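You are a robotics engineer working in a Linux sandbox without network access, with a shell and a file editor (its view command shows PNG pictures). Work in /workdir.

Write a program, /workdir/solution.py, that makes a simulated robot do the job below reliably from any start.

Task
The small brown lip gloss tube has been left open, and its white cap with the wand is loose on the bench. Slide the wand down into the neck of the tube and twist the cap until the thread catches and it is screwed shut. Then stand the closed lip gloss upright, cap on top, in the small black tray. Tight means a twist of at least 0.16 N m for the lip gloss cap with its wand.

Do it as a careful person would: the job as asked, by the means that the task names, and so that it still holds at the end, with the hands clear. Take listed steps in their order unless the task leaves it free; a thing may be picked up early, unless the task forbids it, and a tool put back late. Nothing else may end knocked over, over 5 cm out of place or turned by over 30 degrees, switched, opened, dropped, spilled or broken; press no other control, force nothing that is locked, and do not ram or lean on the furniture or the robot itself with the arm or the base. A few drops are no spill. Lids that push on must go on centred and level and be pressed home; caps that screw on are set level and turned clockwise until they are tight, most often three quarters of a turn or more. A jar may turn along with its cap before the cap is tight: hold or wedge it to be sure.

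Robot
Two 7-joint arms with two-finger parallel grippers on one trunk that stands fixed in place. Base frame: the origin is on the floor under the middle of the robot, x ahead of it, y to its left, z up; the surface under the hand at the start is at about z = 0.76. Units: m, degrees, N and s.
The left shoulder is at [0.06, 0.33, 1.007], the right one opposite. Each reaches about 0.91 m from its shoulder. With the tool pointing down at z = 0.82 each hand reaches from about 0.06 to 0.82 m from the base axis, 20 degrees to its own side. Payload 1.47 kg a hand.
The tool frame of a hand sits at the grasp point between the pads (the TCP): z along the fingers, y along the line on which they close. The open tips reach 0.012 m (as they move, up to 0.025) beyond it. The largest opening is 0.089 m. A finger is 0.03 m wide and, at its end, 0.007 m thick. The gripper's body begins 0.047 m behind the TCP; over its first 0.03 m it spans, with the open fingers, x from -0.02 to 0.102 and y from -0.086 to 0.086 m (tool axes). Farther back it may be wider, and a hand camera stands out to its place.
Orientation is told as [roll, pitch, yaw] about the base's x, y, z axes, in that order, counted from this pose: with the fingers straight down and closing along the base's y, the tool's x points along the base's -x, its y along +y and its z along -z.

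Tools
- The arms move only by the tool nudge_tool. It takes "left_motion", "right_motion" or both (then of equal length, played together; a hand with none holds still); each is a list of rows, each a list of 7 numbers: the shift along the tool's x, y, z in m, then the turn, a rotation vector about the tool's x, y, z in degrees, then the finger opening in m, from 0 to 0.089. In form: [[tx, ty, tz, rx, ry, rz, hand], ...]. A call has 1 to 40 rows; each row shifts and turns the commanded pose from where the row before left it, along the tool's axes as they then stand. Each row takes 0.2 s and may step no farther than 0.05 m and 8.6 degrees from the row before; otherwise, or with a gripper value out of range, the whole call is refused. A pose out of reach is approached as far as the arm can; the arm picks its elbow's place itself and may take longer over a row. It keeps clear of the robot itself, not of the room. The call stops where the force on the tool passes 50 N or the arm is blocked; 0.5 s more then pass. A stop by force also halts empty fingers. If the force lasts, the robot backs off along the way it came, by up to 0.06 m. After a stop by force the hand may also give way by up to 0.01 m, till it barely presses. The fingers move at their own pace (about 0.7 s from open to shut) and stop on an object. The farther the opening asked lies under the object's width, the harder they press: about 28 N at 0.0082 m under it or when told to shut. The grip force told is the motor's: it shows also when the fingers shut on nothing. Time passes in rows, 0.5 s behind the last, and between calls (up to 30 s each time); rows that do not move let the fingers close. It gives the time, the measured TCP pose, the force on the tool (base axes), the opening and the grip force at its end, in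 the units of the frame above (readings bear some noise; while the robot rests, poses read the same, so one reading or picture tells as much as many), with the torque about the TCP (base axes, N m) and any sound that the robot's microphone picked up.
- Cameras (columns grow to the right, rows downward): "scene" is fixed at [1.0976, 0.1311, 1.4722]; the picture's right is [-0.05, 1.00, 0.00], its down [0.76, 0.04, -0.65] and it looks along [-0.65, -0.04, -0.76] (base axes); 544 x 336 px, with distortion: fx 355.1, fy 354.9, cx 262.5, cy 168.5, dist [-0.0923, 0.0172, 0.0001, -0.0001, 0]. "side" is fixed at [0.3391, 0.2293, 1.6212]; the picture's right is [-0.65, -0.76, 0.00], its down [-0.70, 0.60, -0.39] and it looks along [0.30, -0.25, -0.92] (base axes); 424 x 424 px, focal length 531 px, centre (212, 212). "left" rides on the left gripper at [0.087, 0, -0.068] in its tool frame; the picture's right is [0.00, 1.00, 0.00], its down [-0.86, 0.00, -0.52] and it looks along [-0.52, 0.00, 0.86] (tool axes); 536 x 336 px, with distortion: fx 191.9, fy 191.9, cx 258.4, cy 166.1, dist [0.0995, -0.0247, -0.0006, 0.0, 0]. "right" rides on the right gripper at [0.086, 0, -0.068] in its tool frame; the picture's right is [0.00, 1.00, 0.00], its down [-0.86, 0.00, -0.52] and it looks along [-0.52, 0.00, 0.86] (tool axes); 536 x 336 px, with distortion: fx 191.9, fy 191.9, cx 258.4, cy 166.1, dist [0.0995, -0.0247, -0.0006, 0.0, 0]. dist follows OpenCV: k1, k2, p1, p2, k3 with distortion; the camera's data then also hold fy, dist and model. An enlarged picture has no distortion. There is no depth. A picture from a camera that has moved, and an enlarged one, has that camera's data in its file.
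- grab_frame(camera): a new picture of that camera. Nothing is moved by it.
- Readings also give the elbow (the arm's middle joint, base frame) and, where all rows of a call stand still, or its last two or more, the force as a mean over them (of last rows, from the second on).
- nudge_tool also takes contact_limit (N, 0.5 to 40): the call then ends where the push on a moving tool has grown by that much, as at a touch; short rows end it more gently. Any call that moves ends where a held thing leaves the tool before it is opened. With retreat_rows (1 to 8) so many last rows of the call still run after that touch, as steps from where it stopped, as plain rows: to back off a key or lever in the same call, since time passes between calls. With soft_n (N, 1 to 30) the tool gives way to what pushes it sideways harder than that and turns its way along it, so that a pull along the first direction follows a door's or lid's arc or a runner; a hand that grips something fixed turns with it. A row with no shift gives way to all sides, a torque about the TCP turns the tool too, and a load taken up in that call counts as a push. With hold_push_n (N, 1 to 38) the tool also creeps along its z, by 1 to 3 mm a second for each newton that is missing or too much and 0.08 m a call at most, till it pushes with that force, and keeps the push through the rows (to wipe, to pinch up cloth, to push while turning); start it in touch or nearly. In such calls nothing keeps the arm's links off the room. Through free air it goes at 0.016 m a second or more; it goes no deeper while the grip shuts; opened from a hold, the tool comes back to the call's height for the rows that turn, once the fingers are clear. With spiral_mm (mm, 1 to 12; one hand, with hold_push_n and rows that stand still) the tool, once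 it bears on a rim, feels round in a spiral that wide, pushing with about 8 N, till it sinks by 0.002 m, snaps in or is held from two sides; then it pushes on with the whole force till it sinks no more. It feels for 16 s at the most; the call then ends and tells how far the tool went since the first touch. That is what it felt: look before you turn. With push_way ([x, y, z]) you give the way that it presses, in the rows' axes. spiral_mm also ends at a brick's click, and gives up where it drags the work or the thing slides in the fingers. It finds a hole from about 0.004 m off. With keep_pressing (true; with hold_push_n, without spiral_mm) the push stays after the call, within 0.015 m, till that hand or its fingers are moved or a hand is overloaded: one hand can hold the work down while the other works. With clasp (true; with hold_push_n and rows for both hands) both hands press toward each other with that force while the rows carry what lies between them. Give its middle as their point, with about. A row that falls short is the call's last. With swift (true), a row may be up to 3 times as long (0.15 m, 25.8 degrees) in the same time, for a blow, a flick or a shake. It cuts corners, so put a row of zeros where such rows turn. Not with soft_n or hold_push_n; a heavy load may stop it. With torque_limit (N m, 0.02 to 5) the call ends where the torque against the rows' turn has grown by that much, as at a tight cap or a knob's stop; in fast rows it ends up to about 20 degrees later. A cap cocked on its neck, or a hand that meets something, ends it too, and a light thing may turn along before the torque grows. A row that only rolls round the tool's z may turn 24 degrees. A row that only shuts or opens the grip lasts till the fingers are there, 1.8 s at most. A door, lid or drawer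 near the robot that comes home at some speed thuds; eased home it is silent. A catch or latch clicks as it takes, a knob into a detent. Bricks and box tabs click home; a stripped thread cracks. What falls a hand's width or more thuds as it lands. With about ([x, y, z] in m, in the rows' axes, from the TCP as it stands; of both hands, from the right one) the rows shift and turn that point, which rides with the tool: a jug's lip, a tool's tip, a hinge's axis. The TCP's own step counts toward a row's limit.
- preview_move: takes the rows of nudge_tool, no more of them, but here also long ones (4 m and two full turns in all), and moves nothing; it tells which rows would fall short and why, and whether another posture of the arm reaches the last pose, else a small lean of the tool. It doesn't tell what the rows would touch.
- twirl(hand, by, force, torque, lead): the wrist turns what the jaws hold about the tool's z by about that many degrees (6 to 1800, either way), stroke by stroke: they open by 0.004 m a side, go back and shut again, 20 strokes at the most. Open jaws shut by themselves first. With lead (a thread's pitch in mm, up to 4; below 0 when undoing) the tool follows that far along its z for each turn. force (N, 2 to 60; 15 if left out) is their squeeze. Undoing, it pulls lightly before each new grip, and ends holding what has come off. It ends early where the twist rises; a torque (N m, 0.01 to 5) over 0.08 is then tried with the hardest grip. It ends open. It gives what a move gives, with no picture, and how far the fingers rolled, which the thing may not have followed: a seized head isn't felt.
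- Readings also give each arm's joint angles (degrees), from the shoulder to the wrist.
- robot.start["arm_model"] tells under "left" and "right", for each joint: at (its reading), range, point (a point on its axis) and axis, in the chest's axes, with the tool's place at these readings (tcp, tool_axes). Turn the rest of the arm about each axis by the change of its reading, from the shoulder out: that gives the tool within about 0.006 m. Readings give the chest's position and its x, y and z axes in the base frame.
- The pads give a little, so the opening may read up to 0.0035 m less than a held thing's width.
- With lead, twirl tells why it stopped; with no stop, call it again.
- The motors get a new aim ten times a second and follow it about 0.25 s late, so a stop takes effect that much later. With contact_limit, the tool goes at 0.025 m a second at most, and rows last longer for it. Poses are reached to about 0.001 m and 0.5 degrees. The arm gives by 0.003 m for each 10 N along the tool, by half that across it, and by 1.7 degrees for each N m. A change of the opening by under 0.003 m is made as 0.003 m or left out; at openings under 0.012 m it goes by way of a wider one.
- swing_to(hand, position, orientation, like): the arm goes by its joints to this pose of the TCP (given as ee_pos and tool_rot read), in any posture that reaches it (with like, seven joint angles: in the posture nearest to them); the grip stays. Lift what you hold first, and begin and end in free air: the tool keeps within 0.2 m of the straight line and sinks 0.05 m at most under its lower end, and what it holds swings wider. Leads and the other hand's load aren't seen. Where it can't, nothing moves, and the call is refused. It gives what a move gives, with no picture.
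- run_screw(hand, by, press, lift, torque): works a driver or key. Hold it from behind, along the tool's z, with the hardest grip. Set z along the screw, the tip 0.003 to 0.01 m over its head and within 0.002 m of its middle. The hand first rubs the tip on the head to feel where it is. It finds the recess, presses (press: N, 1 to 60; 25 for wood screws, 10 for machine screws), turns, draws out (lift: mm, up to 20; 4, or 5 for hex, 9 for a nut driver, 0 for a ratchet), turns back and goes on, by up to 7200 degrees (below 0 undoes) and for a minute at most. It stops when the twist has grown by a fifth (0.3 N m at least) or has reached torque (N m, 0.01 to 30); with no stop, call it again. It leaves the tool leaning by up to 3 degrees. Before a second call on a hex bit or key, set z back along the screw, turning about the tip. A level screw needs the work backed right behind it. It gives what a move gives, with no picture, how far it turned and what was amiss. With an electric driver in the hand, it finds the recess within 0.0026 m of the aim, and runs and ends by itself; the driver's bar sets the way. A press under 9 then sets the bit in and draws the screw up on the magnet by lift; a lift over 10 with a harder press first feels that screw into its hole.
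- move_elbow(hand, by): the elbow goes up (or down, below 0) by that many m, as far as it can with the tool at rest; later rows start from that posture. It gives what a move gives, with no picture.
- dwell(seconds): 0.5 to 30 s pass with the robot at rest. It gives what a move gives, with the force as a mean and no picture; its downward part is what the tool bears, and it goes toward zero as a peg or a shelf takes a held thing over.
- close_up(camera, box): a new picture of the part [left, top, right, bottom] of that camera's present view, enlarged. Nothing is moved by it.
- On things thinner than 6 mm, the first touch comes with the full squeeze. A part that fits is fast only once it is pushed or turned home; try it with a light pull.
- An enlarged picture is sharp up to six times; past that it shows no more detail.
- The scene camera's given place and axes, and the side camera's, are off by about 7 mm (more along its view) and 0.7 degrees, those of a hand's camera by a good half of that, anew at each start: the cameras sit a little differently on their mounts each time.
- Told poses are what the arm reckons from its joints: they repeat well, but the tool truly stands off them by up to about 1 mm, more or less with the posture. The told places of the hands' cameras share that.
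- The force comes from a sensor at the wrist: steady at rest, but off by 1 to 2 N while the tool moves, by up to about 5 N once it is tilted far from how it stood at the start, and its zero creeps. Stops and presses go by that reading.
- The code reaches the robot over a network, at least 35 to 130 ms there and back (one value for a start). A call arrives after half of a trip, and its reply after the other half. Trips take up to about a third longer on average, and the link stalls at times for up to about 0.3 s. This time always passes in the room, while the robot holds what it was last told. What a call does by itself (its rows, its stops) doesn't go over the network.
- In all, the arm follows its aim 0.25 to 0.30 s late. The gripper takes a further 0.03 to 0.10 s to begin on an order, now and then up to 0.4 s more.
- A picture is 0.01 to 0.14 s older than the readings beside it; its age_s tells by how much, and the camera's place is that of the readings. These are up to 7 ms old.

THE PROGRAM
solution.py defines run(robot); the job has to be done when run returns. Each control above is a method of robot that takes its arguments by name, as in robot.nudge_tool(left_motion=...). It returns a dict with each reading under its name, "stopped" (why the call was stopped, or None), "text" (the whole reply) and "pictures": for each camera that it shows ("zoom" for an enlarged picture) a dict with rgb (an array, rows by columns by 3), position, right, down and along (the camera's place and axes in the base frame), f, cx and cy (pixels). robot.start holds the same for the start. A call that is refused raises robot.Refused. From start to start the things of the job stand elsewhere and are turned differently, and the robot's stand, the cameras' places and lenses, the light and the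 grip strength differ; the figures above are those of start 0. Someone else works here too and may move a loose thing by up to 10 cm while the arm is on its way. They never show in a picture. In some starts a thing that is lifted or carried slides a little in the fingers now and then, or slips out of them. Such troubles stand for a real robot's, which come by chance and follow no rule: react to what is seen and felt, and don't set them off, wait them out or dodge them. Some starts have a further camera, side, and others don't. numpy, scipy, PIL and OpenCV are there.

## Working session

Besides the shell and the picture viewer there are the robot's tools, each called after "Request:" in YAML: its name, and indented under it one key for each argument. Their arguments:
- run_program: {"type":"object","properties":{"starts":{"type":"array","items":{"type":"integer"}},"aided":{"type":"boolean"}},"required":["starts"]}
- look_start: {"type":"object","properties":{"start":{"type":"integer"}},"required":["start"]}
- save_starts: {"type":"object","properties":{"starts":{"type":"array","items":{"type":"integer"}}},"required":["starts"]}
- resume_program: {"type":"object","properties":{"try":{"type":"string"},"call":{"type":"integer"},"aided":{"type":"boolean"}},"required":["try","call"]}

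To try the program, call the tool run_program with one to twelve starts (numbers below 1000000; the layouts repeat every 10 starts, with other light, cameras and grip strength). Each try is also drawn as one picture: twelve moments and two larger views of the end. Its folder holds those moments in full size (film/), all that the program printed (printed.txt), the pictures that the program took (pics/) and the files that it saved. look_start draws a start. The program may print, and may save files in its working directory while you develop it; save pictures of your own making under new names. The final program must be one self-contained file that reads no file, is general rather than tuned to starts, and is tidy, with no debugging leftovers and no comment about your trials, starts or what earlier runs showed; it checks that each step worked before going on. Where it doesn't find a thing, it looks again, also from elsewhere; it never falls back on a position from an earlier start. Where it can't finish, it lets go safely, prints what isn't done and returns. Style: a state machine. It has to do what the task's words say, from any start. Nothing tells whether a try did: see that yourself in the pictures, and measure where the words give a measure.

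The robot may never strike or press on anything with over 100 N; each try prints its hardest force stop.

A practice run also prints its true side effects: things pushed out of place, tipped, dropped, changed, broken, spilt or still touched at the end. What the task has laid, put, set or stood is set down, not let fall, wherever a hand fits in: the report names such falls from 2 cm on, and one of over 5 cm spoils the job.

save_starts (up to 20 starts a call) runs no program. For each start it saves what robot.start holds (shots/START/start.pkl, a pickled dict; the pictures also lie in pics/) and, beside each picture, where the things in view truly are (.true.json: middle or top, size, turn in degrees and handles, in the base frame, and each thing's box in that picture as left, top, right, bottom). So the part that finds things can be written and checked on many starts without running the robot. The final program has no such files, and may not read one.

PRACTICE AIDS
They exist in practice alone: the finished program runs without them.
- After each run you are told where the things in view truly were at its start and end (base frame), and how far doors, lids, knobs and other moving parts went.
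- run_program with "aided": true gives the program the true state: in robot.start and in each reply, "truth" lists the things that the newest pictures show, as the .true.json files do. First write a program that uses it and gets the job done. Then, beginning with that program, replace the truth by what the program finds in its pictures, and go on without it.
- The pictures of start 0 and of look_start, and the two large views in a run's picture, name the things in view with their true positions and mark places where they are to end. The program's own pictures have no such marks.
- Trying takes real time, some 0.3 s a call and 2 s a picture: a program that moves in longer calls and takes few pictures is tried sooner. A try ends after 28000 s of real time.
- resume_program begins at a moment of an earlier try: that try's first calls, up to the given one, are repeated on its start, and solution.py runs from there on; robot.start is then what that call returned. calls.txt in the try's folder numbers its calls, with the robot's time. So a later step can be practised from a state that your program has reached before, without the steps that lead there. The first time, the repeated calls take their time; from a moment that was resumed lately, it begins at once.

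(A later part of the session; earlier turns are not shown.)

```bash
cd /workdir; mkdir -p dev; cat > dev/mont.py <<'E'
import sys, cv2, numpy as np
def mont(imgs, cols, size=None):
    h=max(i.shape[0] for i in imgs); w=max(i.shape[1] for i in imgs)
    rows=(len(imgs)+cols-1)//cols
    M=np.zeros((rows*h,cols*w,3),np.uint8)
    for k,i in enumerate(imgs):
        r,c=divmod(k,cols); M[r*h:r*h+i.shape[0],c*w:c*w+i.shape[1]]=i
    return M
if __name__=='__main__':
    out=sys.argv[1]; cols=int(sys.argv[2])
    cv2.imwrite(out,mont([cv2.imread(f) for f in sys.argv[3:]],cols))
E
python3 dev/mont.py dev/m1.png 3 $(for i in 0 1 2 3 4 5 6 7 8 9 18 19; do echo shots/$i/pics/000_scene.png; done)
python3 dev/mont.py dev/m2.png 3 $(for i in 0 1 2 3 4 5 6 7 8 9 18 19; do echo shots/$i/pics/000_right.png; done)
python3 -c "
import pickle
for i in range(20):
    s=pickle.load(open(f'shots/{i}/start.pkl','rb'))
    print(i,s['left_ee_pos'],s['left_tool_rot'],s['right_ee_pos'],s['right_tool_rot'],s['chest position'],s['chest axes'][0],s['pictures']['scene']['position'],s['pictures']['right']['f'],s['pictures']['right']['rgb'].shape, s['left_joint angles'])
"
```

```text
0 [0.3745, 0.2715, 1.0698] [0.0, 0.0, 0.0] [0.4556, -0.0805, 1.0368] [0.0, 0.0, 0.0] [-0.0001, 0.0002, 1.007] [1.0, -0.0002, 0.0] [1.0976 0.1311 1.4722] 191.9 (336, 536, 3) [58.1, -39.5, -33.2, 127.6, -20.4, 87.2, -147.7]
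1 [0.4277, 0.1763, 1.0415] [0.0, 0.0, 0.0] [0.5713, -0.2051, 0.9797] [0.0, 0.0, 0.0] [-0.0001, -0.0, 1.0068] [1.0, -0.0002, 0.0] [ 1.1066 -0.2214  1.2798] 191.9 (336, 536, 3) [39.4, -16.2, -14.6, 120.8, -4.2, 75.0, -153.6]
2 [0.4991, 0.2997, 1.0088] [0.1, -0.2, -0.1] [0.4339, -0.1616, 1.0489] [0.0, -0.1, -0.1] [0.0001, -0.0001, 1.0072] [1.0, -0.0002, 0.0] [1.0558 0.4694 1.279 ] 191.9 (336, 536, 3) [76.7, -19.3, -64.8, 117.3, -18.5, 71.9, -161.0]
3 [0.5278, 0.1623, 0.9743] [0.0, 0.0, 0.0] [0.53, -0.3085, 0.9958] [0.0, -0.1, 0.0] [0.0, -0.0, 1.0071] [1.0, -0.0002, 0.0] [0.9652 0.1153 1.4484] 191.9 (336, 536, 3) [9.0, 5.0, 11.1, 109.8, -1.1, 65.2, -159.5]
4 [0.4352, 0.157, 0.9963] [0.0, 0.0, 0.0] [0.3806, -0.2629, 1.0699] [0.0, 0.0, -0.1] [0.0001, 0.0, 1.0068] [1.0, -0.0002, 0.0] [ 0.9628 -0.2338  1.5725] 191.9 (336, 536, 3) [79.2, -18.7, -48.8, 124.1, -15.0, 69.1, -142.6]
5 [0.4852, 0.1176, 0.9661] [0.0, 0.0, 0.0] [0.5189, -0.4003, 0.9606] [0.0, 0.0, 0.0] [0.0001, -0.0001, 1.0071] [1.0, -0.0002, 0.0] [1.0403 0.0403 1.3194] 191.9 (336, 536, 3) [16.7, 1.2, 10.0, 115.7, -0.2, 63.1, -153.3]
6 [0.448, 0.2274, 1.0411] [0.1, 0.1, 0.0] [0.4142, -0.2068, 1.0693] [0.0, -0.1, 0.0] [-0.0001, -0.0, 1.0071] [1.0, -0.0002, 0.0] [ 1.0209 -0.4296  1.2945] 191.9 (336, 536, 3) [71.3, -23.7, -47.3, 119.6, -17.6, 77.7, -149.5]
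7 [0.4041, 0.2248, 1.0612] [0.0, 0.0, -0.1] [0.3789, -0.099, 1.066] [0.0, 0.0, -0.1] [-0.0, -0.0001, 1.007] [1.0, -0.0002, 0.0] [ 0.7621 -0.3293  1.516 ] 191.9 (336, 536, 3) [36.7, -24.3, -15.8, 124.1, -6.6, 79.5, -156.8]
8 [0.4205, 0.1948, 1.0294] [0.0, 0.0, 0.1] [0.4508, -0.1063, 0.9962] [0.0, 0.0, 0.0] [0.0, 0.0001, 1.007] [1.0, 0.0, 0.0] [1.0034 0.2285 1.3979] 191.9 (336, 536, 3) [38.6, -18.9, -15.7, 125.0, -5.2, 73.3, -154.7]
9 [0.4198, 0.1933, 1.0626] [-0.1, 0.2, -0.1] [0.4419, -0.1393, 1.0528] [0.0, 0.0, -0.1] [0.0, 0.0001, 1.007] [1.0, -0.0002, 0.0] [1.0881 0.3074 1.3516] 191.9 (336, 536, 3) [38.3, -19.0, -14.8, 119.6, -4.7, 78.9, -154.9]
10 [0.4106, 0.2134, 1.0309] [0.0, 0.0, 0.0] [0.5779, -0.1965, 0.978] [0.0, 0.0, -0.1] [-0.0001, -0.0001, 1.0071] [1.0, -0.0002, 0.0] [ 1.0689 -0.1685  1.4534] 191.9 (336, 536, 3) [37.9, -22.2, -16.5, 127.4, -6.4, 74.1, -155.7]
11 [0.5424, 0.326, 1.0159] [0.0, 0.0, 0.1] [0.4352, -0.159, 1.0061] [0.0, -0.2, 0.1] [-0.0, 0.0, 1.0071] [1.0, -0.0002, 0.0] [0.9729 0.2502 1.4668] 191.9 (336, 536, 3) [103.6, -41.6, -79.9, 105.0, -41.1, 85.4, -148.8]
12 [0.4477, 0.2476, 0.993] [0.1, 0.0, 0.0] [0.4522, -0.098, 1.0156] [0.0, 0.0, 0.0] [0.0, -0.0001, 1.007] [1.0, 0.0, 0.0] [ 0.901  -0.2001  1.4788] 191.9 (336, 536, 3) [78.6, -30.2, -56.4, 127.0, -26.1, 72.8, -145.5]
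13 [0.4422, 0.1377, 1.0618] [0.0, 0.0, 0.0] [0.4638, -0.3582, 1.0303] [0.0, 0.0, 0.0] [-0.0001, 0.0, 1.0068] [1.0, 0.0, 0.0] [ 1.0398 -0.0824  1.3662] 191.9 (336, 536, 3) [53.2, -11.1, -23.9, 112.1, -4.5, 78.1, -149.3]
14 [0.4966, 0.1888, 0.978] [0.0, 0.1, 0.0] [0.3967, -0.2388, 1.0699] [0.0, -0.1, -0.1] [0.0001, 0.0001, 1.0071] [1.0, -0.0002, 0.0] [1.0592 0.1952 1.4839] 191.9 (336, 536, 3) [16.0, -2.4, 1.9, 117.8, 0.1, 64.6, -162.2]
15 [0.4513, 0.1031, 1.0118] [0.0, 0.0, -0.1] [0.4153, -0.3365, 1.0572] [0.0, 0.0, 0.1] [-0.0002, 0.0001, 1.007] [1.0, -0.0002, 0.0] [ 0.9735 -0.4158  1.3525] 191.9 (336, 536, 3) [27.3, -4.8, 2.7, 114.8, 0.2, 69.9, -150.1]
16 [0.4333, 0.1623, 1.0369] [0.0, 0.0, 0.0] [0.4998, -0.1682, 0.964] [0.0, -0.1, 0.0] [0.0, 0.0, 1.0068] [1.0, -0.0002, 0.0] [ 0.9682 -0.1946  1.4954] 191.9 (336, 536, 3) [39.8, -14.0, -13.9, 119.6, -3.4, 74.0, -152.8]
17 [0.4765, 0.2328, 0.9687] [0.0, -0.1, 0.0] [0.4456, -0.124, 1.0475] [0.0, 0.0, 0.0] [0.0001, -0.0002, 1.0071] [1.0, -0.0002, 0.0] [0.9266 0.3522 1.4747] 191.9 (336, 536, 3) [81.6, -18.8, -62.8, 124.8, -18.4, 65.1, -152.0]
18 [0.4127, 0.209, 1.0698] [0.0, 0.0, -0.1] [0.4374, -0.1521, 1.0423] [0.0, 0.0, 0.0] [-0.0001, -0.0, 1.0069] [1.0, -0.0002, 0.0] [ 0.675  -0.568   1.2767] 191.9 (336, 536, 3) [53.1, -23.8, -27.5, 120.3, -10.8, 81.2, -150.7]
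19 [0.4721, 0.2496, 0.9607] [0.0, 0.0, 0.0] [0.6257, -0.219, 0.9814] [0.0, 0.0, -0.1] [-0.0001, -0.0001, 1.007] [1.0, -0.0002, 0.0] [0.818  0.3882 1.5139] 191.9 (336, 536, 3) [88.2, -28.6, -68.3, 126.3, -28.7, 67.9, -145.7]
```

View /workdir/dev/m1.png

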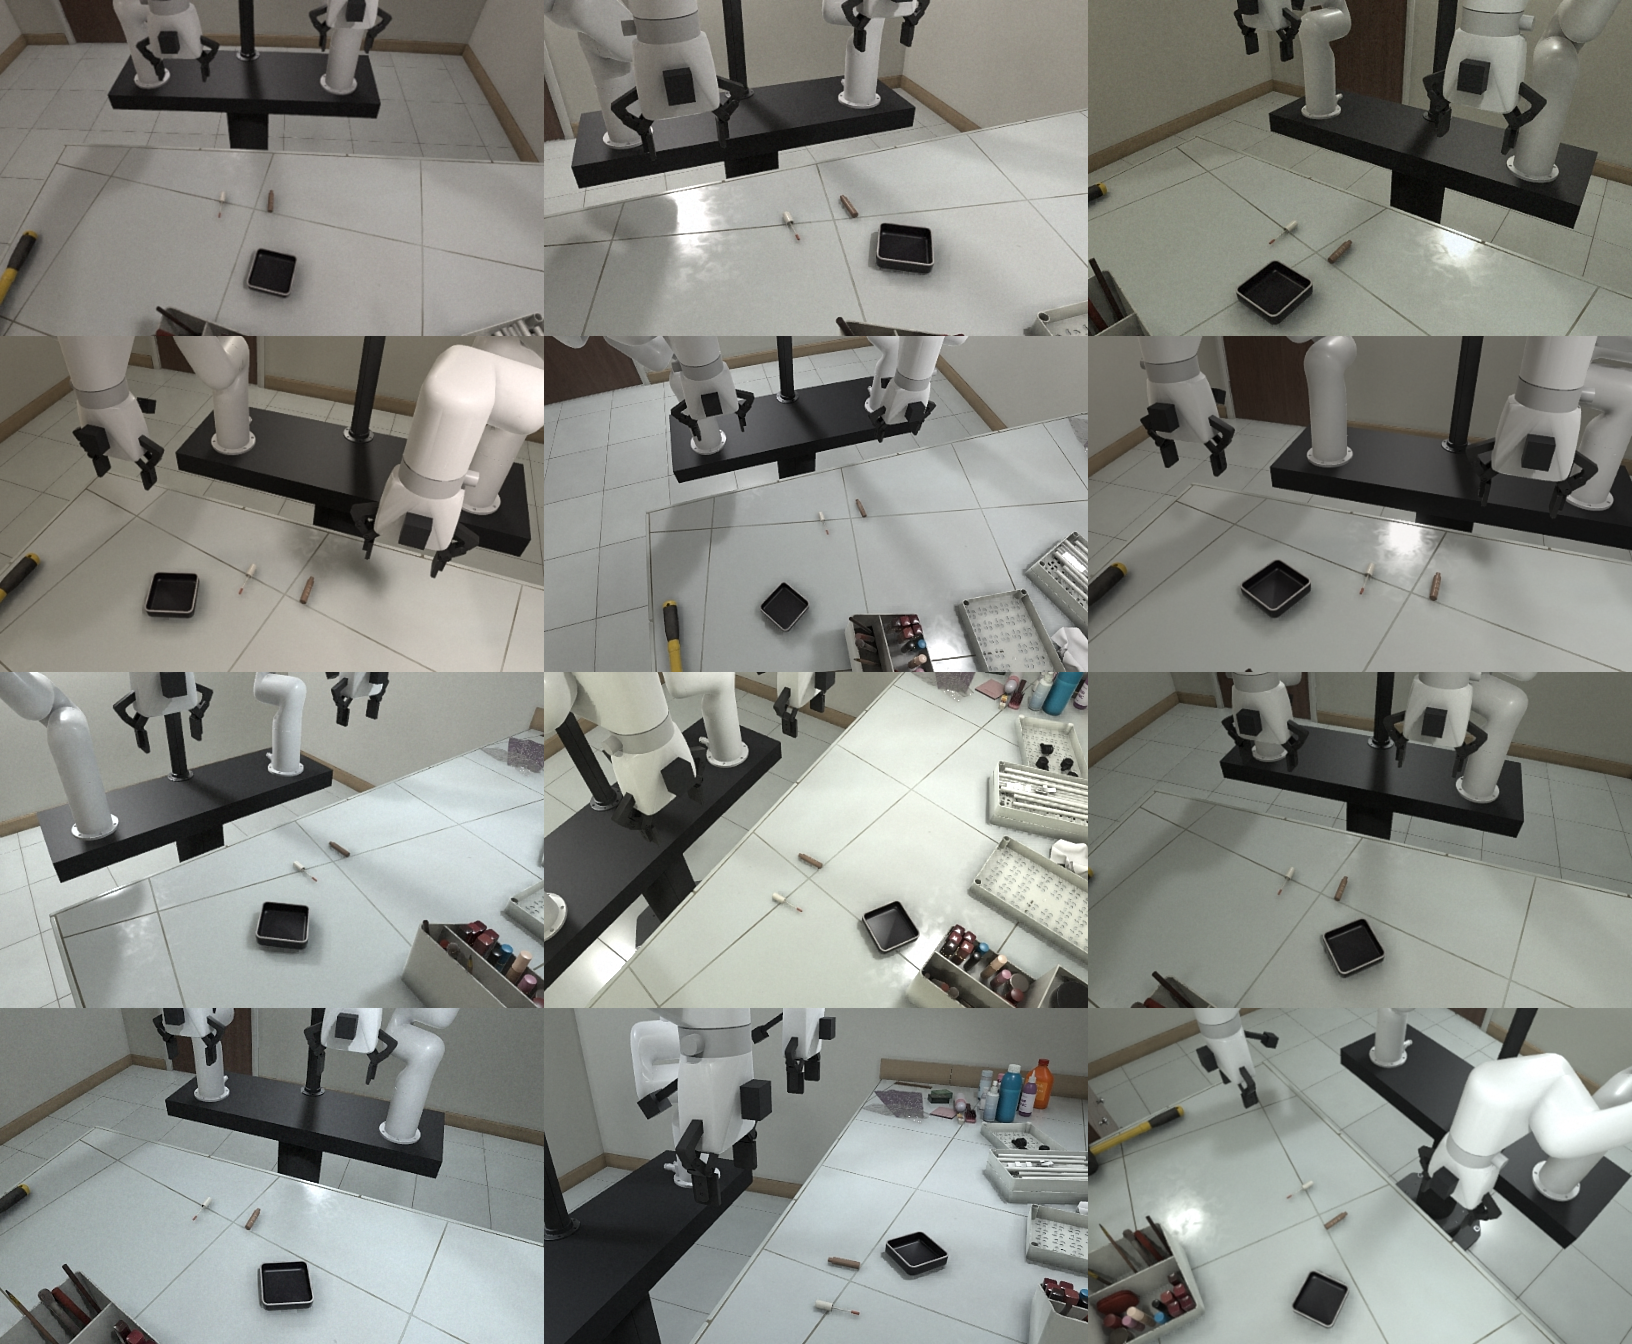

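View /workdir/dev/m2.png

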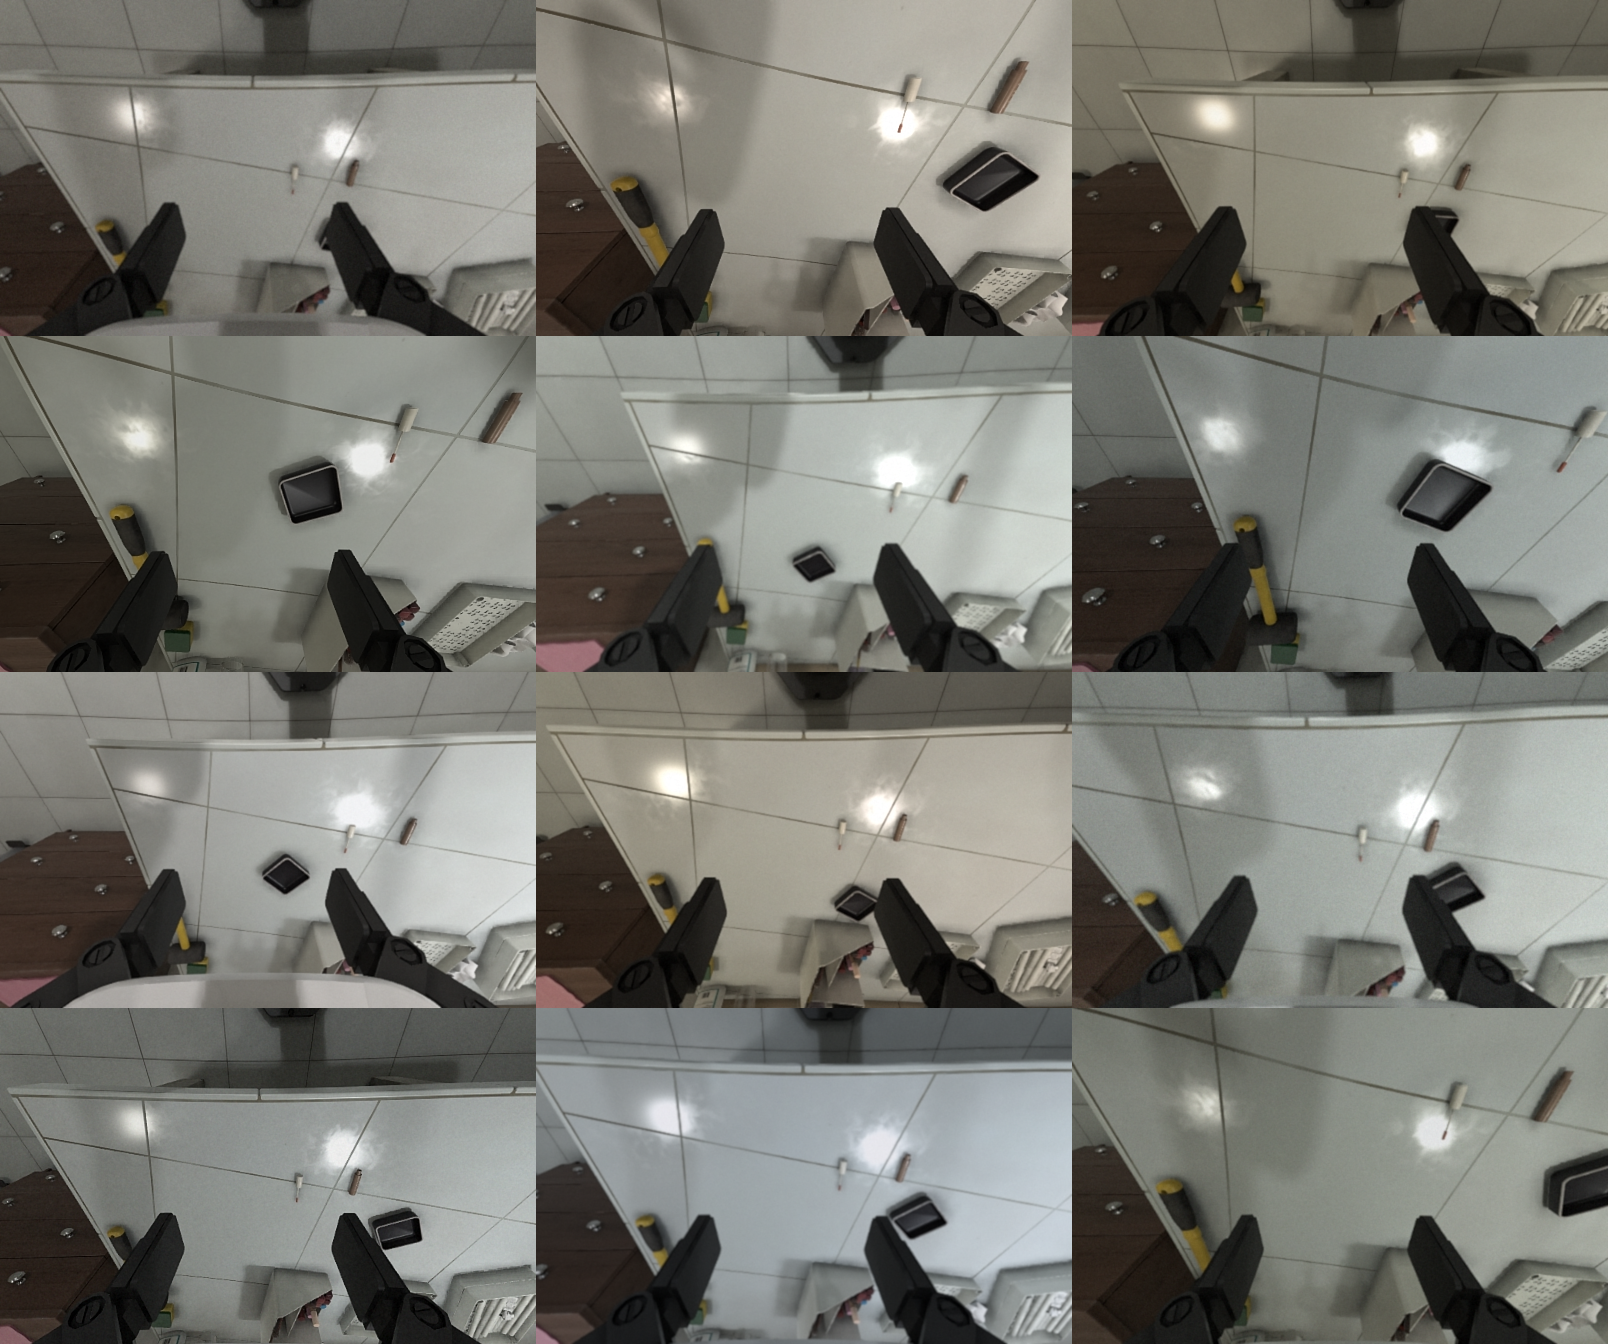

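```bash
cd /workdir; cat > dev/lib0.py <<'E'
import numpy as np, cv2, pickle, time
from scipy.spatial.transform import Rotation as Rot
R0=np.diag([-1.,1.,-1.])
def rot_of(rpy): return Rot.from_euler('xyz',rpy,degrees=True).as_matrix()@R0
def rpy_of(R):
    import warnings
    with warnings.catch_warnings():
        warnings.simplefilter('ignore')
        return Rot.from_matrix(R@R0).as_euler('xyz',degrees=True).tolist()
def turn(v): return Rot.from_rotvec(np.radians(v)).as_matrix()
class B:
    def __init__(s,robot):
        s.r=robot; s.last=robot.start; s.n=0
        s.w={h:s.last[h+'_width'] for h in('left','right')}
    def pose(s,h): return np.array(s.last[h+'_ee_pos']),rot_of(s.last[h+'_tool_rot'])
    def note(s,r,tag=''):
        if 'left_ee_pos' in r: s.last=r
        return r
    def rows(s,h,p,R,n=None,step=0.03,ang=7):
        p0,Ra=s.pose(h)
        if R is None: R=Ra
        if p is None: p=p0
        rv=np.degrees(Rot.from_matrix(Ra.T@R).as_rotvec())
        k=max(1,int(np.ceil(np.linalg.norm(p-p0)/step)),int(np.ceil(np.linalg.norm(rv)/ang)))
        if n: k=max(k,n)
        out=[]
        for i in range(k):
            Ri=Ra@turn(rv*i/k)
            out.append([*(Ri.T@(np.array(p)-p0)/k),*(rv/k),s.w[h]])
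        return [[float(x) for x in r] for r in out]
    def move(s,h,p=None,R=None,w=None,n=None,step=0.03,**kw):
        if w is not None: s.w[h]=w
        return s.note(s.r.nudge_tool(**{h+'_motion':s.rows(h,None if p is None else np.array(p,float),R,n,step)},**kw))
    def grip(s,h,w):
        s.w[h]=w
        return s.note(s.r.nudge_tool(**{h+'_motion':[[0,0,0,0,0,0,w]]}))
    def show(s,h,tag=''):
        r=s.last
        print(tag,h,'t',r['time_s'],r[h+'_ee_pos'],r[h+'_tool_rot'],'F',r[h+'_wrist_force'],'T',r[h+'_wrist_torque'],'w',r[h+'_width'],r[h+'_gripper_force'],'q',r[h+'_joint angles'],r.get('stopped'))
    def save(s,name,pic):
        pickle.dump({'pic':pic,'read':{k:v for k,v in s.last.items() if k!='pictures'}},open(name+'.pkl','wb'))
        cv2.imwrite(name+'.png',pic['rgb'][:,:,::-1])
    def zoom(s,cam,box,name):
        r=s.r.close_up(camera=cam,box=[int(b) for b in box]); s.save(name,r['pictures']['zoom']); return r
    def frame(s,cam,name):
        r=s.r.grab_frame(camera=cam); s.save(name,r['pictures'][cam]); return r
def project(pic,P):
    d=np.atleast_2d(P)-pic['position']
    z=d@pic['along']; x=d@pic['right']/z; y=d@pic['down']/z
    if 'dist' in pic:
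        k1,k2,p1,p2,k3=pic['dist']; r2=x*x+y*y; g=1+k1*r2+k2*r2**2+k3*r2**3
        x,y=x*g+2*p1*x*y+p2*(r2+2*x*x),y*g+p1*(r2+2*y*y)+2*p2*x*y
    return np.stack([pic['cx']+pic['f']*x,pic['cy']+pic.get('fy',pic['f'])*y],1)
E
cat > dev/e1.py <<'E'
def run(robot):
    b=B(robot)
    t=time.time()
    r=b.move('right',[0.609,0.0,0.82],R0); print(r['text']); print(r.keys(), r['pictures'].keys(), time.time()-t)
    r=b.frame('right','r_full'); print(r['text'], r.keys(), time.time()-t)
    c=project(r['pictures']['right'],[0.609,0,0.767])[0]
    r=b.zoom('right',[c[0]-70,c[1]-70,c[0]+70,c[1]+70],'r_cap'); print(r['text'], r.keys(),{k:(v if k!='rgb' else v.shape) for k,v in r['pictures']['zoom'].items()}, time.time()-t)
    r=b.zoom('right',[0,0,536,336],'r_all'); print({k:(v if k!='rgb' else v.shape) for k,v in r['pictures']['zoom'].items()})
    r=b.zoom('right',[c[0]-30,c[1]-20,c[0]+30,c[1]+20],'r_small'); print({k:(v if k!='rgb' else v.shape) for k,v in r['pictures']['zoom'].items()})
    b.move('right',[0.45,-0.2,0.95],R0)
    b.move('left',[0.59,0.12,0.82],R0); b.show('left')
    r=b.frame('left','l_full')
    c=project(r['pictures']['left'],[0.59,0.12,0.767])[0]
    b.zoom('left',[c[0]-70,c[1]-70,c[0]+70,c[1]+70],'l_tube')
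    b.move('left',[0.45,0.2,0.95],R0)
    b.grip('left',0.014); b.show('left')
    b.frame('left','l_14')
    b.grip('left',0.0); b.show('left')
    b.frame('left','l_0')
    r=b.frame('scene','scene')
    c=project(r['pictures']['scene'],[0.45,0.2,1.0])[0]
    b.zoom('scene',[c[0]-60,max(0,c[1]-60),c[0]+60,c[1]+60],'s_hand')
    print(time.time()-t)
E
cat dev/lib0.py dev/e1.py > solution.py
python3 - <<'E'
import pickle,sys,numpy as np
sys.path.insert(0,'dev')
from lib0 import *
for i in range(20):
    s=pickle.load(open(f'shots/{i}/start.pkl','rb'))
    o=[]
    for h in('left','right'):
        p=s['pictures'][h]; R=rot_of(s[h+'_tool_rot'])
        o.append((np.round(R.T@(p['position']-s[h+'_ee_pos']),4),np.round(R.T@p['along'],3),p['f'],p['cx'],p['cy'],p['dist'][:2]))
    print(i,*o[0],'|',*o[1][:2], s['pictures']['scene']['f'])
E
```

```text
0 [ 0.0873  0.0013 -0.0676] [-0.516  0.001  0.857] 191.9 258.4 166.1 [ 0.0995 -0.0247] | [ 0.0872  0.0007 -0.0682] [-0.516 -0.     0.857] 355.1
1 [ 0.0861 -0.001  -0.0673] [-0.516 -0.002  0.856] 191.9 258.4 166.1 [ 0.0995 -0.0247] | [ 0.0857 -0.0006 -0.0683] [-0.516 -0.001  0.856] 425.0
2 [ 0.0869 -0.0011 -0.0676] [-0.517  0.001  0.856] 191.9 258.4 166.1 [ 0.0995 -0.0247] | [ 0.0866 -0.0008 -0.0679] [-0.517  0.001  0.856] 424.8
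3 [ 0.0873 -0.0001 -0.0676] [-0.517 -0.     0.856] 191.9 258.4 166.1 [ 0.0995 -0.0247] | [ 0.0872 -0.0004 -0.068 ] [-0.517 -0.001  0.856] 425.0
4 [ 0.0857  0.0008 -0.0676] [-0.516  0.     0.857] 191.9 258.4 166.1 [ 0.0995 -0.0247] | [ 0.0867  0.0007 -0.0681] [-0.516  0.001  0.856] 331.6
5 [ 0.087  -0.0009 -0.0676] [-0.517 -0.001  0.856] 191.9 258.4 166.1 [ 0.0995 -0.0247] | [ 0.0862 -0.0004 -0.068 ] [-0.516  0.     0.856] 425.0
6 [ 0.0851  0.0005 -0.0676] [-0.517 -0.001  0.856] 191.9 258.4 166.1 [ 0.0995 -0.0247] | [ 0.0862  0.0007 -0.0683] [-0.516 -0.001  0.857] 373.9
7 [ 0.0855  0.0001 -0.0674] [-0.516 -0.     0.856] 191.9 258.4 166.1 [ 0.0995 -0.0247] | [ 0.0858  0.0005 -0.068 ] [-0.516 -0.     0.856] 393.3
8 [ 0.0863  0.0015 -0.0679] [-0.517 -0.001  0.856] 191.9 258.4 166.1 [ 0.0995 -0.0247] | [ 0.0871  0.0007 -0.0681] [-0.516  0.001  0.856] 369.7
9 [ 0.0848 -0.0004 -0.0657] [-0.517  0.     0.856] 191.9 258.4 166.1 [ 0.0995 -0.0247] | [ 0.0862  0.0004 -0.0678] [-0.517  0.     0.856] 365.5
10 [ 0.0873  0.0007 -0.0676] [-0.518 -0.001  0.855] 191.9 258.4 166.1 [ 0.0995 -0.0247] | [ 0.0875  0.     -0.0681] [-0.518  0.     0.855] 390.6
11 [ 0.0863 -0.001  -0.0677] [-0.518  0.     0.856] 191.9 258.4 166.1 [ 0.0995 -0.0247] | [ 0.0875 -0.0005 -0.0675] [-0.517 -0.001  0.856] 374.6
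12 [ 0.0876  0.0005 -0.0673] [-0.517  0.001  0.856] 191.9 258.4 166.1 [ 0.0995 -0.0247] | [ 0.0871 -0.0001 -0.0681] [-0.516  0.     0.856] 405.4
13 [ 0.0883 -0.0003 -0.0676] [-0.516 -0.     0.856] 191.9 258.4 166.1 [ 0.0995 -0.0247] | [ 0.0873 -0.0004 -0.0681] [-0.516 -0.     0.856] 423.6
14 [ 0.0868  0.0016 -0.0673] [-0.517 -0.001  0.856] 191.9 258.4 166.1 [ 0.0995 -0.0247] | [ 0.0871  0.0006 -0.0683] [-0.517 -0.     0.856] 425.0
15 [ 0.0862 -0.001  -0.0675] [-0.518 -0.     0.855] 191.9 258.4 166.1 [ 0.0995 -0.0247] | [ 0.0858 -0.0003 -0.0678] [-0.518 -0.     0.855] 370.3
16 [ 0.0856  0.0008 -0.0676] [-0.517  0.     0.856] 191.9 258.4 166.1 [ 0.0995 -0.0247] | [ 0.0866  0.0009 -0.0679] [-0.517  0.     0.856] 355.5
17 [ 0.0875  0.0002 -0.0676] [-0.517 -0.001  0.856] 191.9 258.4 166.1 [ 0.0995 -0.0247] | [ 0.087  -0.0006 -0.0679] [-0.517 -0.     0.856] 394.2
18 [ 0.087   0.0006 -0.0677] [-0.518  0.     0.855] 191.9 258.4 166.1 [ 0.0995 -0.0247] | [ 0.0873  0.0001 -0.0679] [-0.519 -0.     0.855] 425.0
19 [ 0.0858 -0.0008 -0.0676] [-0.518 -0.     0.855] 191.9 258.4 166.1 [ 0.0995 -0.0247] | [ 0.0858 -0.0001 -0.0678] [-0.519 -0.     0.855] 363.6
```

Request:
run_program:
  starts: [0]

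```text
start 0: the program ran to its end; ended at 14 s after 16 calls; force stops 0; side effects: none; picture: runs/002_start0/film.png
truly, at the start (base frame, m): lip gloss middle [0.59, 0.12, 0.767], turned -90.0 degrees; black make-up tray top [0.779, 0.133, 0.763], turned -101.0 degrees; lip gloss cap with its wand middle [0.609, 0.0, 0.767], turned -90.0 degrees
truly, at the end (base frame, m): lip gloss middle [0.52, 0.135, 0.767], turned -83.0 degrees; black make-up tray top [0.779, 0.133, 0.763], turned -101.0 degrees; lip gloss cap with its wand middle [0.609, 0.0, 0.767], turned -90.0 degrees; make-up tray middle [0.779, 0.133, 0.772], turned -101.0 degrees
ft_elbow: [0.004, 0.4738, 1.261]
right_ee_pos: [0.6088, 0.0006, 0.8199]
right_tool_rot: [0.0, 0.1, 0.0]
right_wrist_force: [-0.2, 0.5, 0.1]
right_wrist_torque: [-0.06, -0.03, 0.0]
right_width: 0.0887
right_gripper_force: 0.0
right_joint angles: [27.8, 42.3, 4.5, 80.8, -3.6, 57.1, -146.9]
right_elbow: [0.267, -0.2158, 1.1878]
right joints allow a turn about the tool's z of: [350.0, -40.0]
chest position: [-0.0001, 0.0002, 1.007]
chest axes: [[1.0, 0.0, 0.0], [0.0, 1.0, 0.0], [0.0, 0.0, 1.0]]
dict_keys(['stopped', 'text', 'time_s', 'left_ee_pos', 'left_tool_rot', 'left_wrist_force', 'left_wrist_torque', 'left_width', 'left_gripper_force', 'left_joint angles', 'left_elbow', 'right_ee_pos', 'right_tool_rot', 'right_wrist_force', 'right_wrist_torque', 'right_width', 'right_gripper_force', 'right_joint angles', 'right_elbow', "right joints allow a turn about the tool's z of", 'chest position', 'chest axes', 'pictures']) dict_keys([]) 1.3741519451141357
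taken dict_keys(['stopped', 'text', 'taken', 'pictures']) 1.8007469177246094
2.40 times; it has an f, cx and cy of its own dict_keys(['stopped', 'text', '2.40 times; it has an f, cx and cy of its own', 'pictures']) {'position': array([0.5216, 0.0009, 0.8881]), 'right': array([-1.6e-03,  1.0e+00, -9.0e-04]), 'down': array([0.8569, 0.0018, 0.5155]), 'along': array([ 0.5155, -0.    , -0.8569]), 'f': 461.0, 'cx': 271.2, 'cy': 128.8, 'age_s': 0.038, 'rgb': (332, 536, 3)} 2.107159376144409
{'position': array([5.216e-01, 8.000e-04, 8.882e-01]), 'right': array([-1.5e-03,  1.0e+00, -7.0e-04]), 'down': array([0.8567, 0.0017, 0.5157]), 'along': array([ 5.157e-01,  2.000e-04, -8.567e-01]), 'f': 200.3, 'cx': 264.0, 'cy': 163.9, 'age_s': 0.041, 'rgb': (332, 536, 3)}
{'position': array([5.216e-01, 8.000e-04, 8.883e-01]), 'right': array([-1.5e-03,  1.0e+00, -6.0e-04]), 'down': array([0.8567, 0.0016, 0.5158]), 'along': array([ 5.158e-01,  2.000e-04, -8.567e-01]), 'f': 1594.4, 'cx': 279.5, 'cy': 34.0, 'age_s': 0.021, 'rgb': (332, 536, 3)}
 left t 9.1 [0.5901, 0.1196, 0.8199] [0.0, 0.1, 0.0] F [0.0, -0.4, -0.3] T [0.05, 0.0, 0.0] w 0.0887 0.0 q [49.1, 33.3, -31.7, 102.1, 21.8, 50.9, -172.5] None
 left t 12.9 [0.4502, 0.2003, 0.9506] [0.0, 0.0, 0.0] F [-0.3, 0.1, 0.1] T [-0.02, -0.05, 0.0] w 0.0143 0.1 q [56.8, -12.5, -36.4, 130.4, -8.6, 60.0, -154.7] None
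 left t 14.0 [0.4502, 0.2003, 0.9506] [0.0, 0.0, 0.0] F [-0.5, -0.1, 0.1] T [0.01, -0.08, 0.0] w 0.0 20.1 q [56.8, -12.5, -36.4, 130.4, -8.6, 60.0, -154.7] None
10.892893314361572
```

```bash
cd /workdir; ls -R runs/002_start0 | head -60; cat runs/002_start0/calls.txt; cd runs/002_start0; python3 ../../dev/mont.py ../../dev/m.png 3 r_full.png r_cap.png r_small.png l_full.png l_tube.png l_14.png l_0.png s_hand.png scene.png
```

```text
runs/002_start0:
calls.txt
film
film.png
l_0.pkl
l_0.png
l_14.pkl
l_14.png
l_full.pkl
l_full.png
l_tube.pkl
l_tube.png
pics
printed.txt
r_all.pkl
r_all.png
r_cap.pkl
r_cap.png
r_full.pkl
r_full.png
r_small.pkl
r_small.png
s_hand.pkl
s_hand.png
scene.pkl
scene.png
solution.py

runs/002_start0/film:
00_0s.png
01_0s.png
02_6s.png
03_6s.png
04_6s.png
05_12s.png
06_12s.png
07_14s.png
08_14s.png
09_14s.png
10_14s.png
11_14s.png

runs/002_start0/pics:
000_left.json
000_left.png
000_right.json
000_right.png
000_scene.json
000_scene.png
000_side.json
000_side.png
002_right.json
002_right.png
003_zoom.json
003_zoom.png
004_zoom.json
004_zoom.png
005_zoom.json
005_zoom.png
009_left.json
1 2.8 s nudge_tool
2 2.8 s grab_frame
3 2.9 s close_up
4 3.0 s close_up
5 3.0 s close_up
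6 5.7 s nudge_tool
7 9.1 s nudge_tool
8 9.2 s grab_frame
9 9.3 s close_up
10 11.5 s nudge_tool
11 12.9 s nudge_tool
12 13.0 s grab_frame
13 14.0 s nudge_tool
14 14.1 s grab_frame
15 14.1 s grab_frame
16 14.2 s close_up
```

View /workdir/dev/m.png

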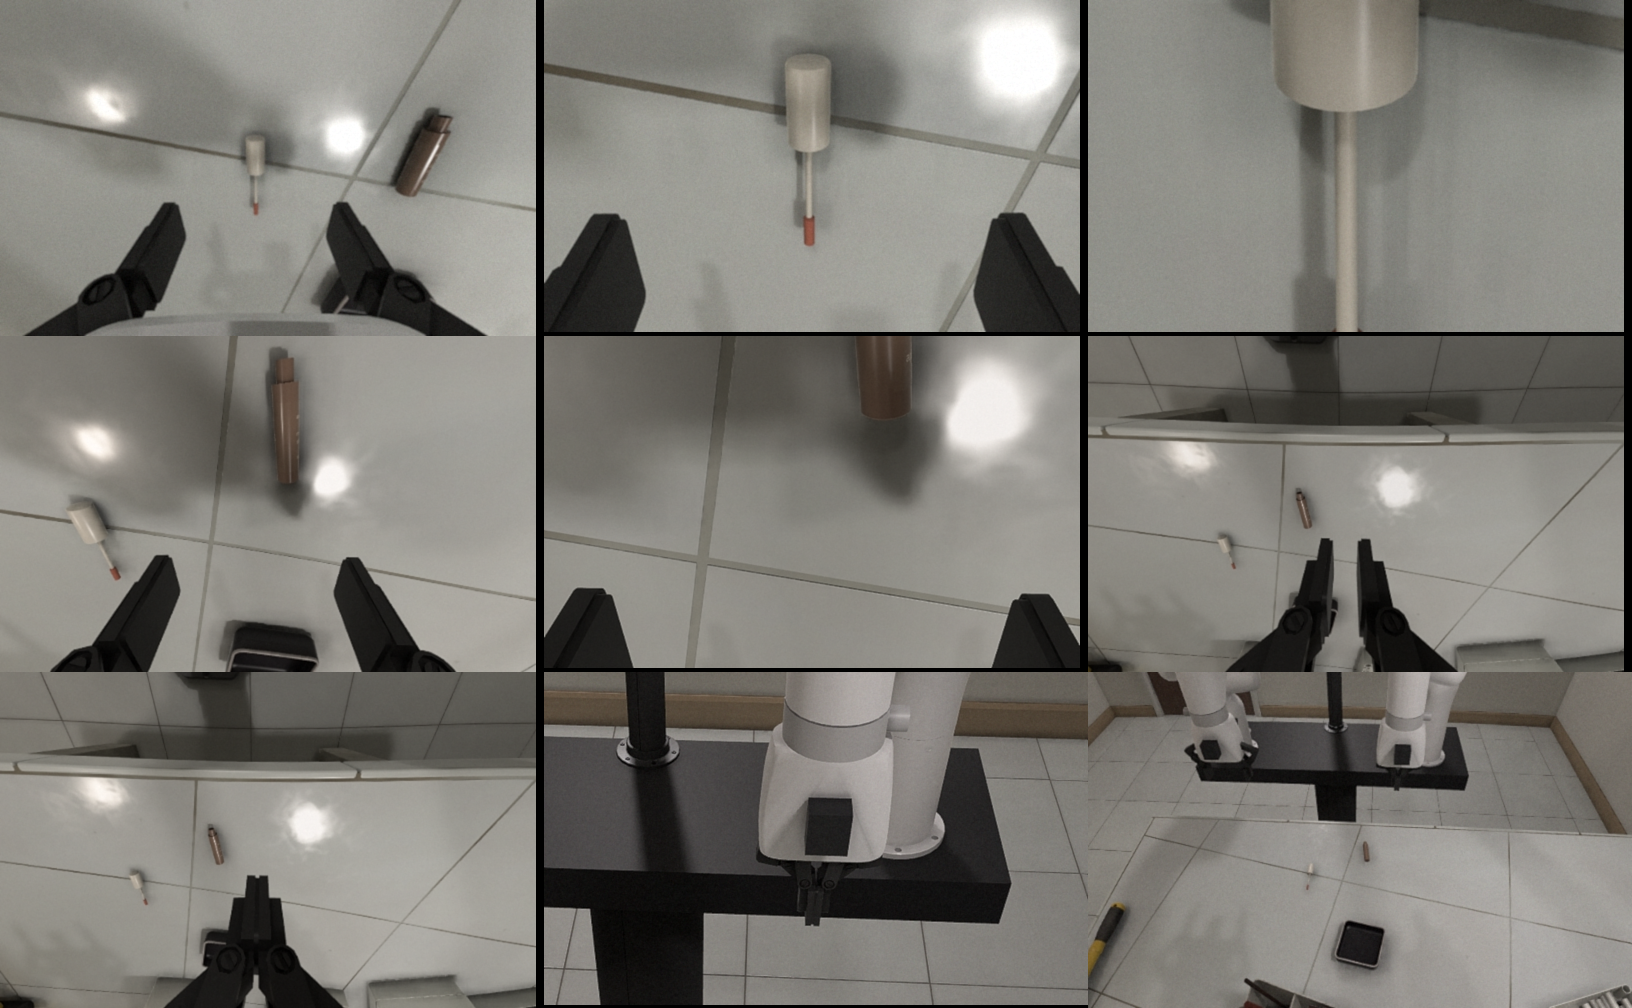

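```bash
cd /workdir; cat >> dev/lib0.py <<'E'
class Kin:
    def __init__(s,start,h):
        m=start['arm_model'][h]; s.q0=np.radians(m['at']); s.lim=np.radians(m['range'])
        C=np.array(start['chest axes']).T; c=np.array(start['chest position'])
        s.pt=np.array(m['point'])@C.T+c; s.ax=np.array(m['axis'])@C.T; s.ax/=np.linalg.norm(s.ax,axis=1)[:,None]
        s.p0=C@np.array(m['tcp'])+c; s.R0=Rot.from_matrix(C@np.array(m['tool_axes']).T).as_matrix()
    def fk(s,q,full=False):
        R=np.eye(3); t=np.zeros(3); P=[];A=[]
        for i in range(7):
            P.append(R@s.pt[i]+t); A.append(R@s.ax[i])
            Ri=cv2.Rodrigues(s.ax[i]*(q[i]-s.q0[i]))[0]
            t=t+R@(s.pt[i]-Ri@s.pt[i]); R=R@Ri
        p=R@s.p0+t; Rt=R@s.R0
        return (p,Rt,np.array(P),np.array(A)) if full else (p,Rt)
    def ik(s,p,R,q,n=100):
        q=np.array(q,float)
        for it in range(n):
            pc,Rc,P,A=s.fk(q,True)
            e=np.r_[p-pc,0.3*cv2.Rodrigues(R@Rc.T)[0].ravel()]
            if np.linalg.norm(e)<1e-5: break
            J=np.vstack([np.cross(A,pc-P).T,0.3*A.T])
            d=J.T@np.linalg.solve(J@J.T+1e-4*np.eye(6),e)
            d*=min(1,0.3/np.abs(d).max())
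            q=np.clip(q+d,s.lim[:,0]+0.03,s.lim[:,1]-0.03)
        return q,np.linalg.norm(e)
def side_rot(az,pitch=0):
    a,t=np.radians([az,pitch])
    z=np.array([np.cos(a)*np.cos(t),np.sin(a)*np.cos(t),-np.sin(t)]); y=np.array([np.sin(a),-np.cos(a),0])
    return np.stack([np.cross(y,z),y,z],1)
E
python3 - <<'E'
import pickle,sys,numpy as np
sys.path.insert(0,'dev')
from lib0 import *
np.set_printoptions(precision=3,suppress=True,linewidth=160)
s=pickle.load(open('shots/0/start.pkl','rb'))
K={h:Kin(s,h) for h in('left','right')}
print(K['right'].fk(np.radians([27.8, 42.3, 4.5, 80.8, -3.6, 57.1, -146.9])))
print(K['left'].fk(np.radians([49.1, 33.3, -31.7, 102.1, 21.8, 50.9, -172.5])))
print(side_rot(0))
rng=np.random.default_rng(0)
for A in([0.5,0,0.95],[0.55,0,0.92]):
 for az in (45,60):
  R=side_rot(az); print(A,az)
  sols=[]
  for t in range(40):
    q,e=K['right'].ik(np.array(A),R,np.radians([20,0,0,90,0,0,30])+rng.normal(size=7)*[.5,.4,.5,.4,1.5,.8,1.5])
    if e<1e-4:
        P=K['right'].fk(q,True)[2]
        sols.append((P[3,2],np.degrees(q),P[3],P[5]))
  sols.sort(key=lambda x:-x[0])
  for x in sols[:30:4]: print('  ',np.round(x[1]),x[2],x[3])
E
```

```text
(array([0.609, 0.001, 0.82 ]), array([[-1.   ,  0.   , -0.001],
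       [ 0.   ,  1.   , -0.   ],
       [ 0.001, -0.   , -1.   ]]))
(array([0.59 , 0.119, 0.82 ]), array([[-1.   ,  0.002, -0.001],
       [ 0.002,  1.   ,  0.001],
       [ 0.001,  0.001, -1.   ]]))
[[ 0.  0.  1.]
 [ 0. -1.  0.]
 [ 1.  0. -0.]]
[0.5, 0, 0.95] 45
   [  39.    5.   -7.  147.  165.   64. -173.] [ 0.125 -0.285  1.294] [ 0.319 -0.168  1.025]
   [ 25.  36.   6. 142. -16. -87.  -3.] [ 0.253 -0.234  1.213] [ 0.323 -0.172  0.874]
   [ 50.  39. -22. 141. -12. -90.  14.] [ 0.216 -0.172  1.205] [ 0.338 -0.187  0.876]
   [  3.  40.  30. 143. -18. -83. -18.] [ 0.283 -0.294  1.201] [ 0.309 -0.158  0.878]
   [ 63.  43. -36. 140.  -9. -92.  24.] [ 0.194 -0.138  1.191] [ 0.347 -0.196  0.88 ]
   [ 69.  47. -43. 140.  -7. -92.  30.] [ 0.179 -0.118  1.178] [ 0.352 -0.201  0.884]
   [-25.  61.  60. 145. -19. -75. -48.] [ 0.324 -0.4    1.126] [ 0.285 -0.135  0.899]
[0.5, 0, 0.95] 60
   [  20.    8.    3.  144.  140.   68. -163.] [ 0.148 -0.294  1.289] [ 0.357 -0.202  1.023]
   [   6.    9.   18.  144.  139.   66. -164.] [ 0.152 -0.305  1.289] [ 0.359 -0.203  1.023]
   [ 105.   46.  -80.  148.  159.   90. -131.] [ 0.053 -0.108  1.205] [ 0.327 -0.185  1.   ]
   [  9.  39.  11. 136. -43. -81.  -1.] [ 0.279 -0.286  1.204] [ 0.376 -0.213  0.874]
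   [ 35.  40. -17. 133. -37. -90.  13.] [ 0.254 -0.211  1.199] [ 0.392 -0.223  0.876]
   [-15.  45.  36. 138. -46. -70. -15.] [ 0.297 -0.362  1.184] [ 0.359 -0.204  0.877]
   [123. -75. -95. 133. 144.  20. 135.] [ 0.257 -0.542  1.076] [ 0.423 -0.241  1.004]
   [-58.  97.  84. 129. 169.  11.  92.] [ 0.257 -0.549  0.966] [ 0.442 -0.252  0.952]
[0.55, 0, 0.92] 45
   [  25.   17.    2.  138.  161.   66. -173.] [ 0.18  -0.271  1.273] [ 0.369 -0.168  0.995]
   [ 27.  45.  -1. 130. -19. -85.   2.] [ 0.278 -0.221  1.178] [ 0.378 -0.177  0.844]
   [ 14.  46.  13. 131. -22. -82.  -7.] [ 0.295 -0.259  1.176] [ 0.369 -0.168  0.845]
   [ 10.  46.  17. 131. -22. -81. -10.] [ 0.299 -0.271  1.173] [ 0.366 -0.165  0.845]
   [  6.  47.  21. 131. -23. -80. -13.] [ 0.304 -0.283  1.171] [ 0.363 -0.163  0.846]
   [ 53.  51. -31. 128. -11. -90.  24.] [ 0.234 -0.141  1.157] [ 0.397 -0.197  0.851]
   [ 162.  -61. -131.  134.  -26.  -71.  -38.] [ 0.331 -0.378  1.119] [ 0.342 -0.141  0.86 ]
   [ 159.  -63. -128.  134.  -26.  -70.  -41.] [ 0.333 -0.389  1.11 ] [ 0.34  -0.139  0.863]
[0.55, 0, 0.92] 60
   [  27.   20.   -7.  134.  138.   72. -161.] [ 0.195 -0.268  1.265] [ 0.405 -0.201  0.992]
   [-43.  46.  66. 129. 127.  42. 173.] [ 0.258 -0.446  1.196] [ 0.434 -0.218  0.995]
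   [ 12.  47.   5. 122. -45. -80.   5.] [ 0.304 -0.272  1.167] [ 0.432 -0.217  0.844]
   [ 19.  48.  -3. 122. -43. -83.   9.] [ 0.298 -0.25   1.166] [ 0.437 -0.22   0.845]
   [ 27.  49. -12. 121. -40. -87.  14.] [ 0.29  -0.223  1.163] [ 0.443 -0.223  0.846]
   [ 37.  51. -24. 119. -36. -92.  21.] [ 0.278 -0.19   1.153] [ 0.451 -0.228  0.849]
   [-53. 104.  84. 116. 171.   3.  84.] [ 0.272 -0.524  0.931] [ 0.492 -0.252  0.912]
```

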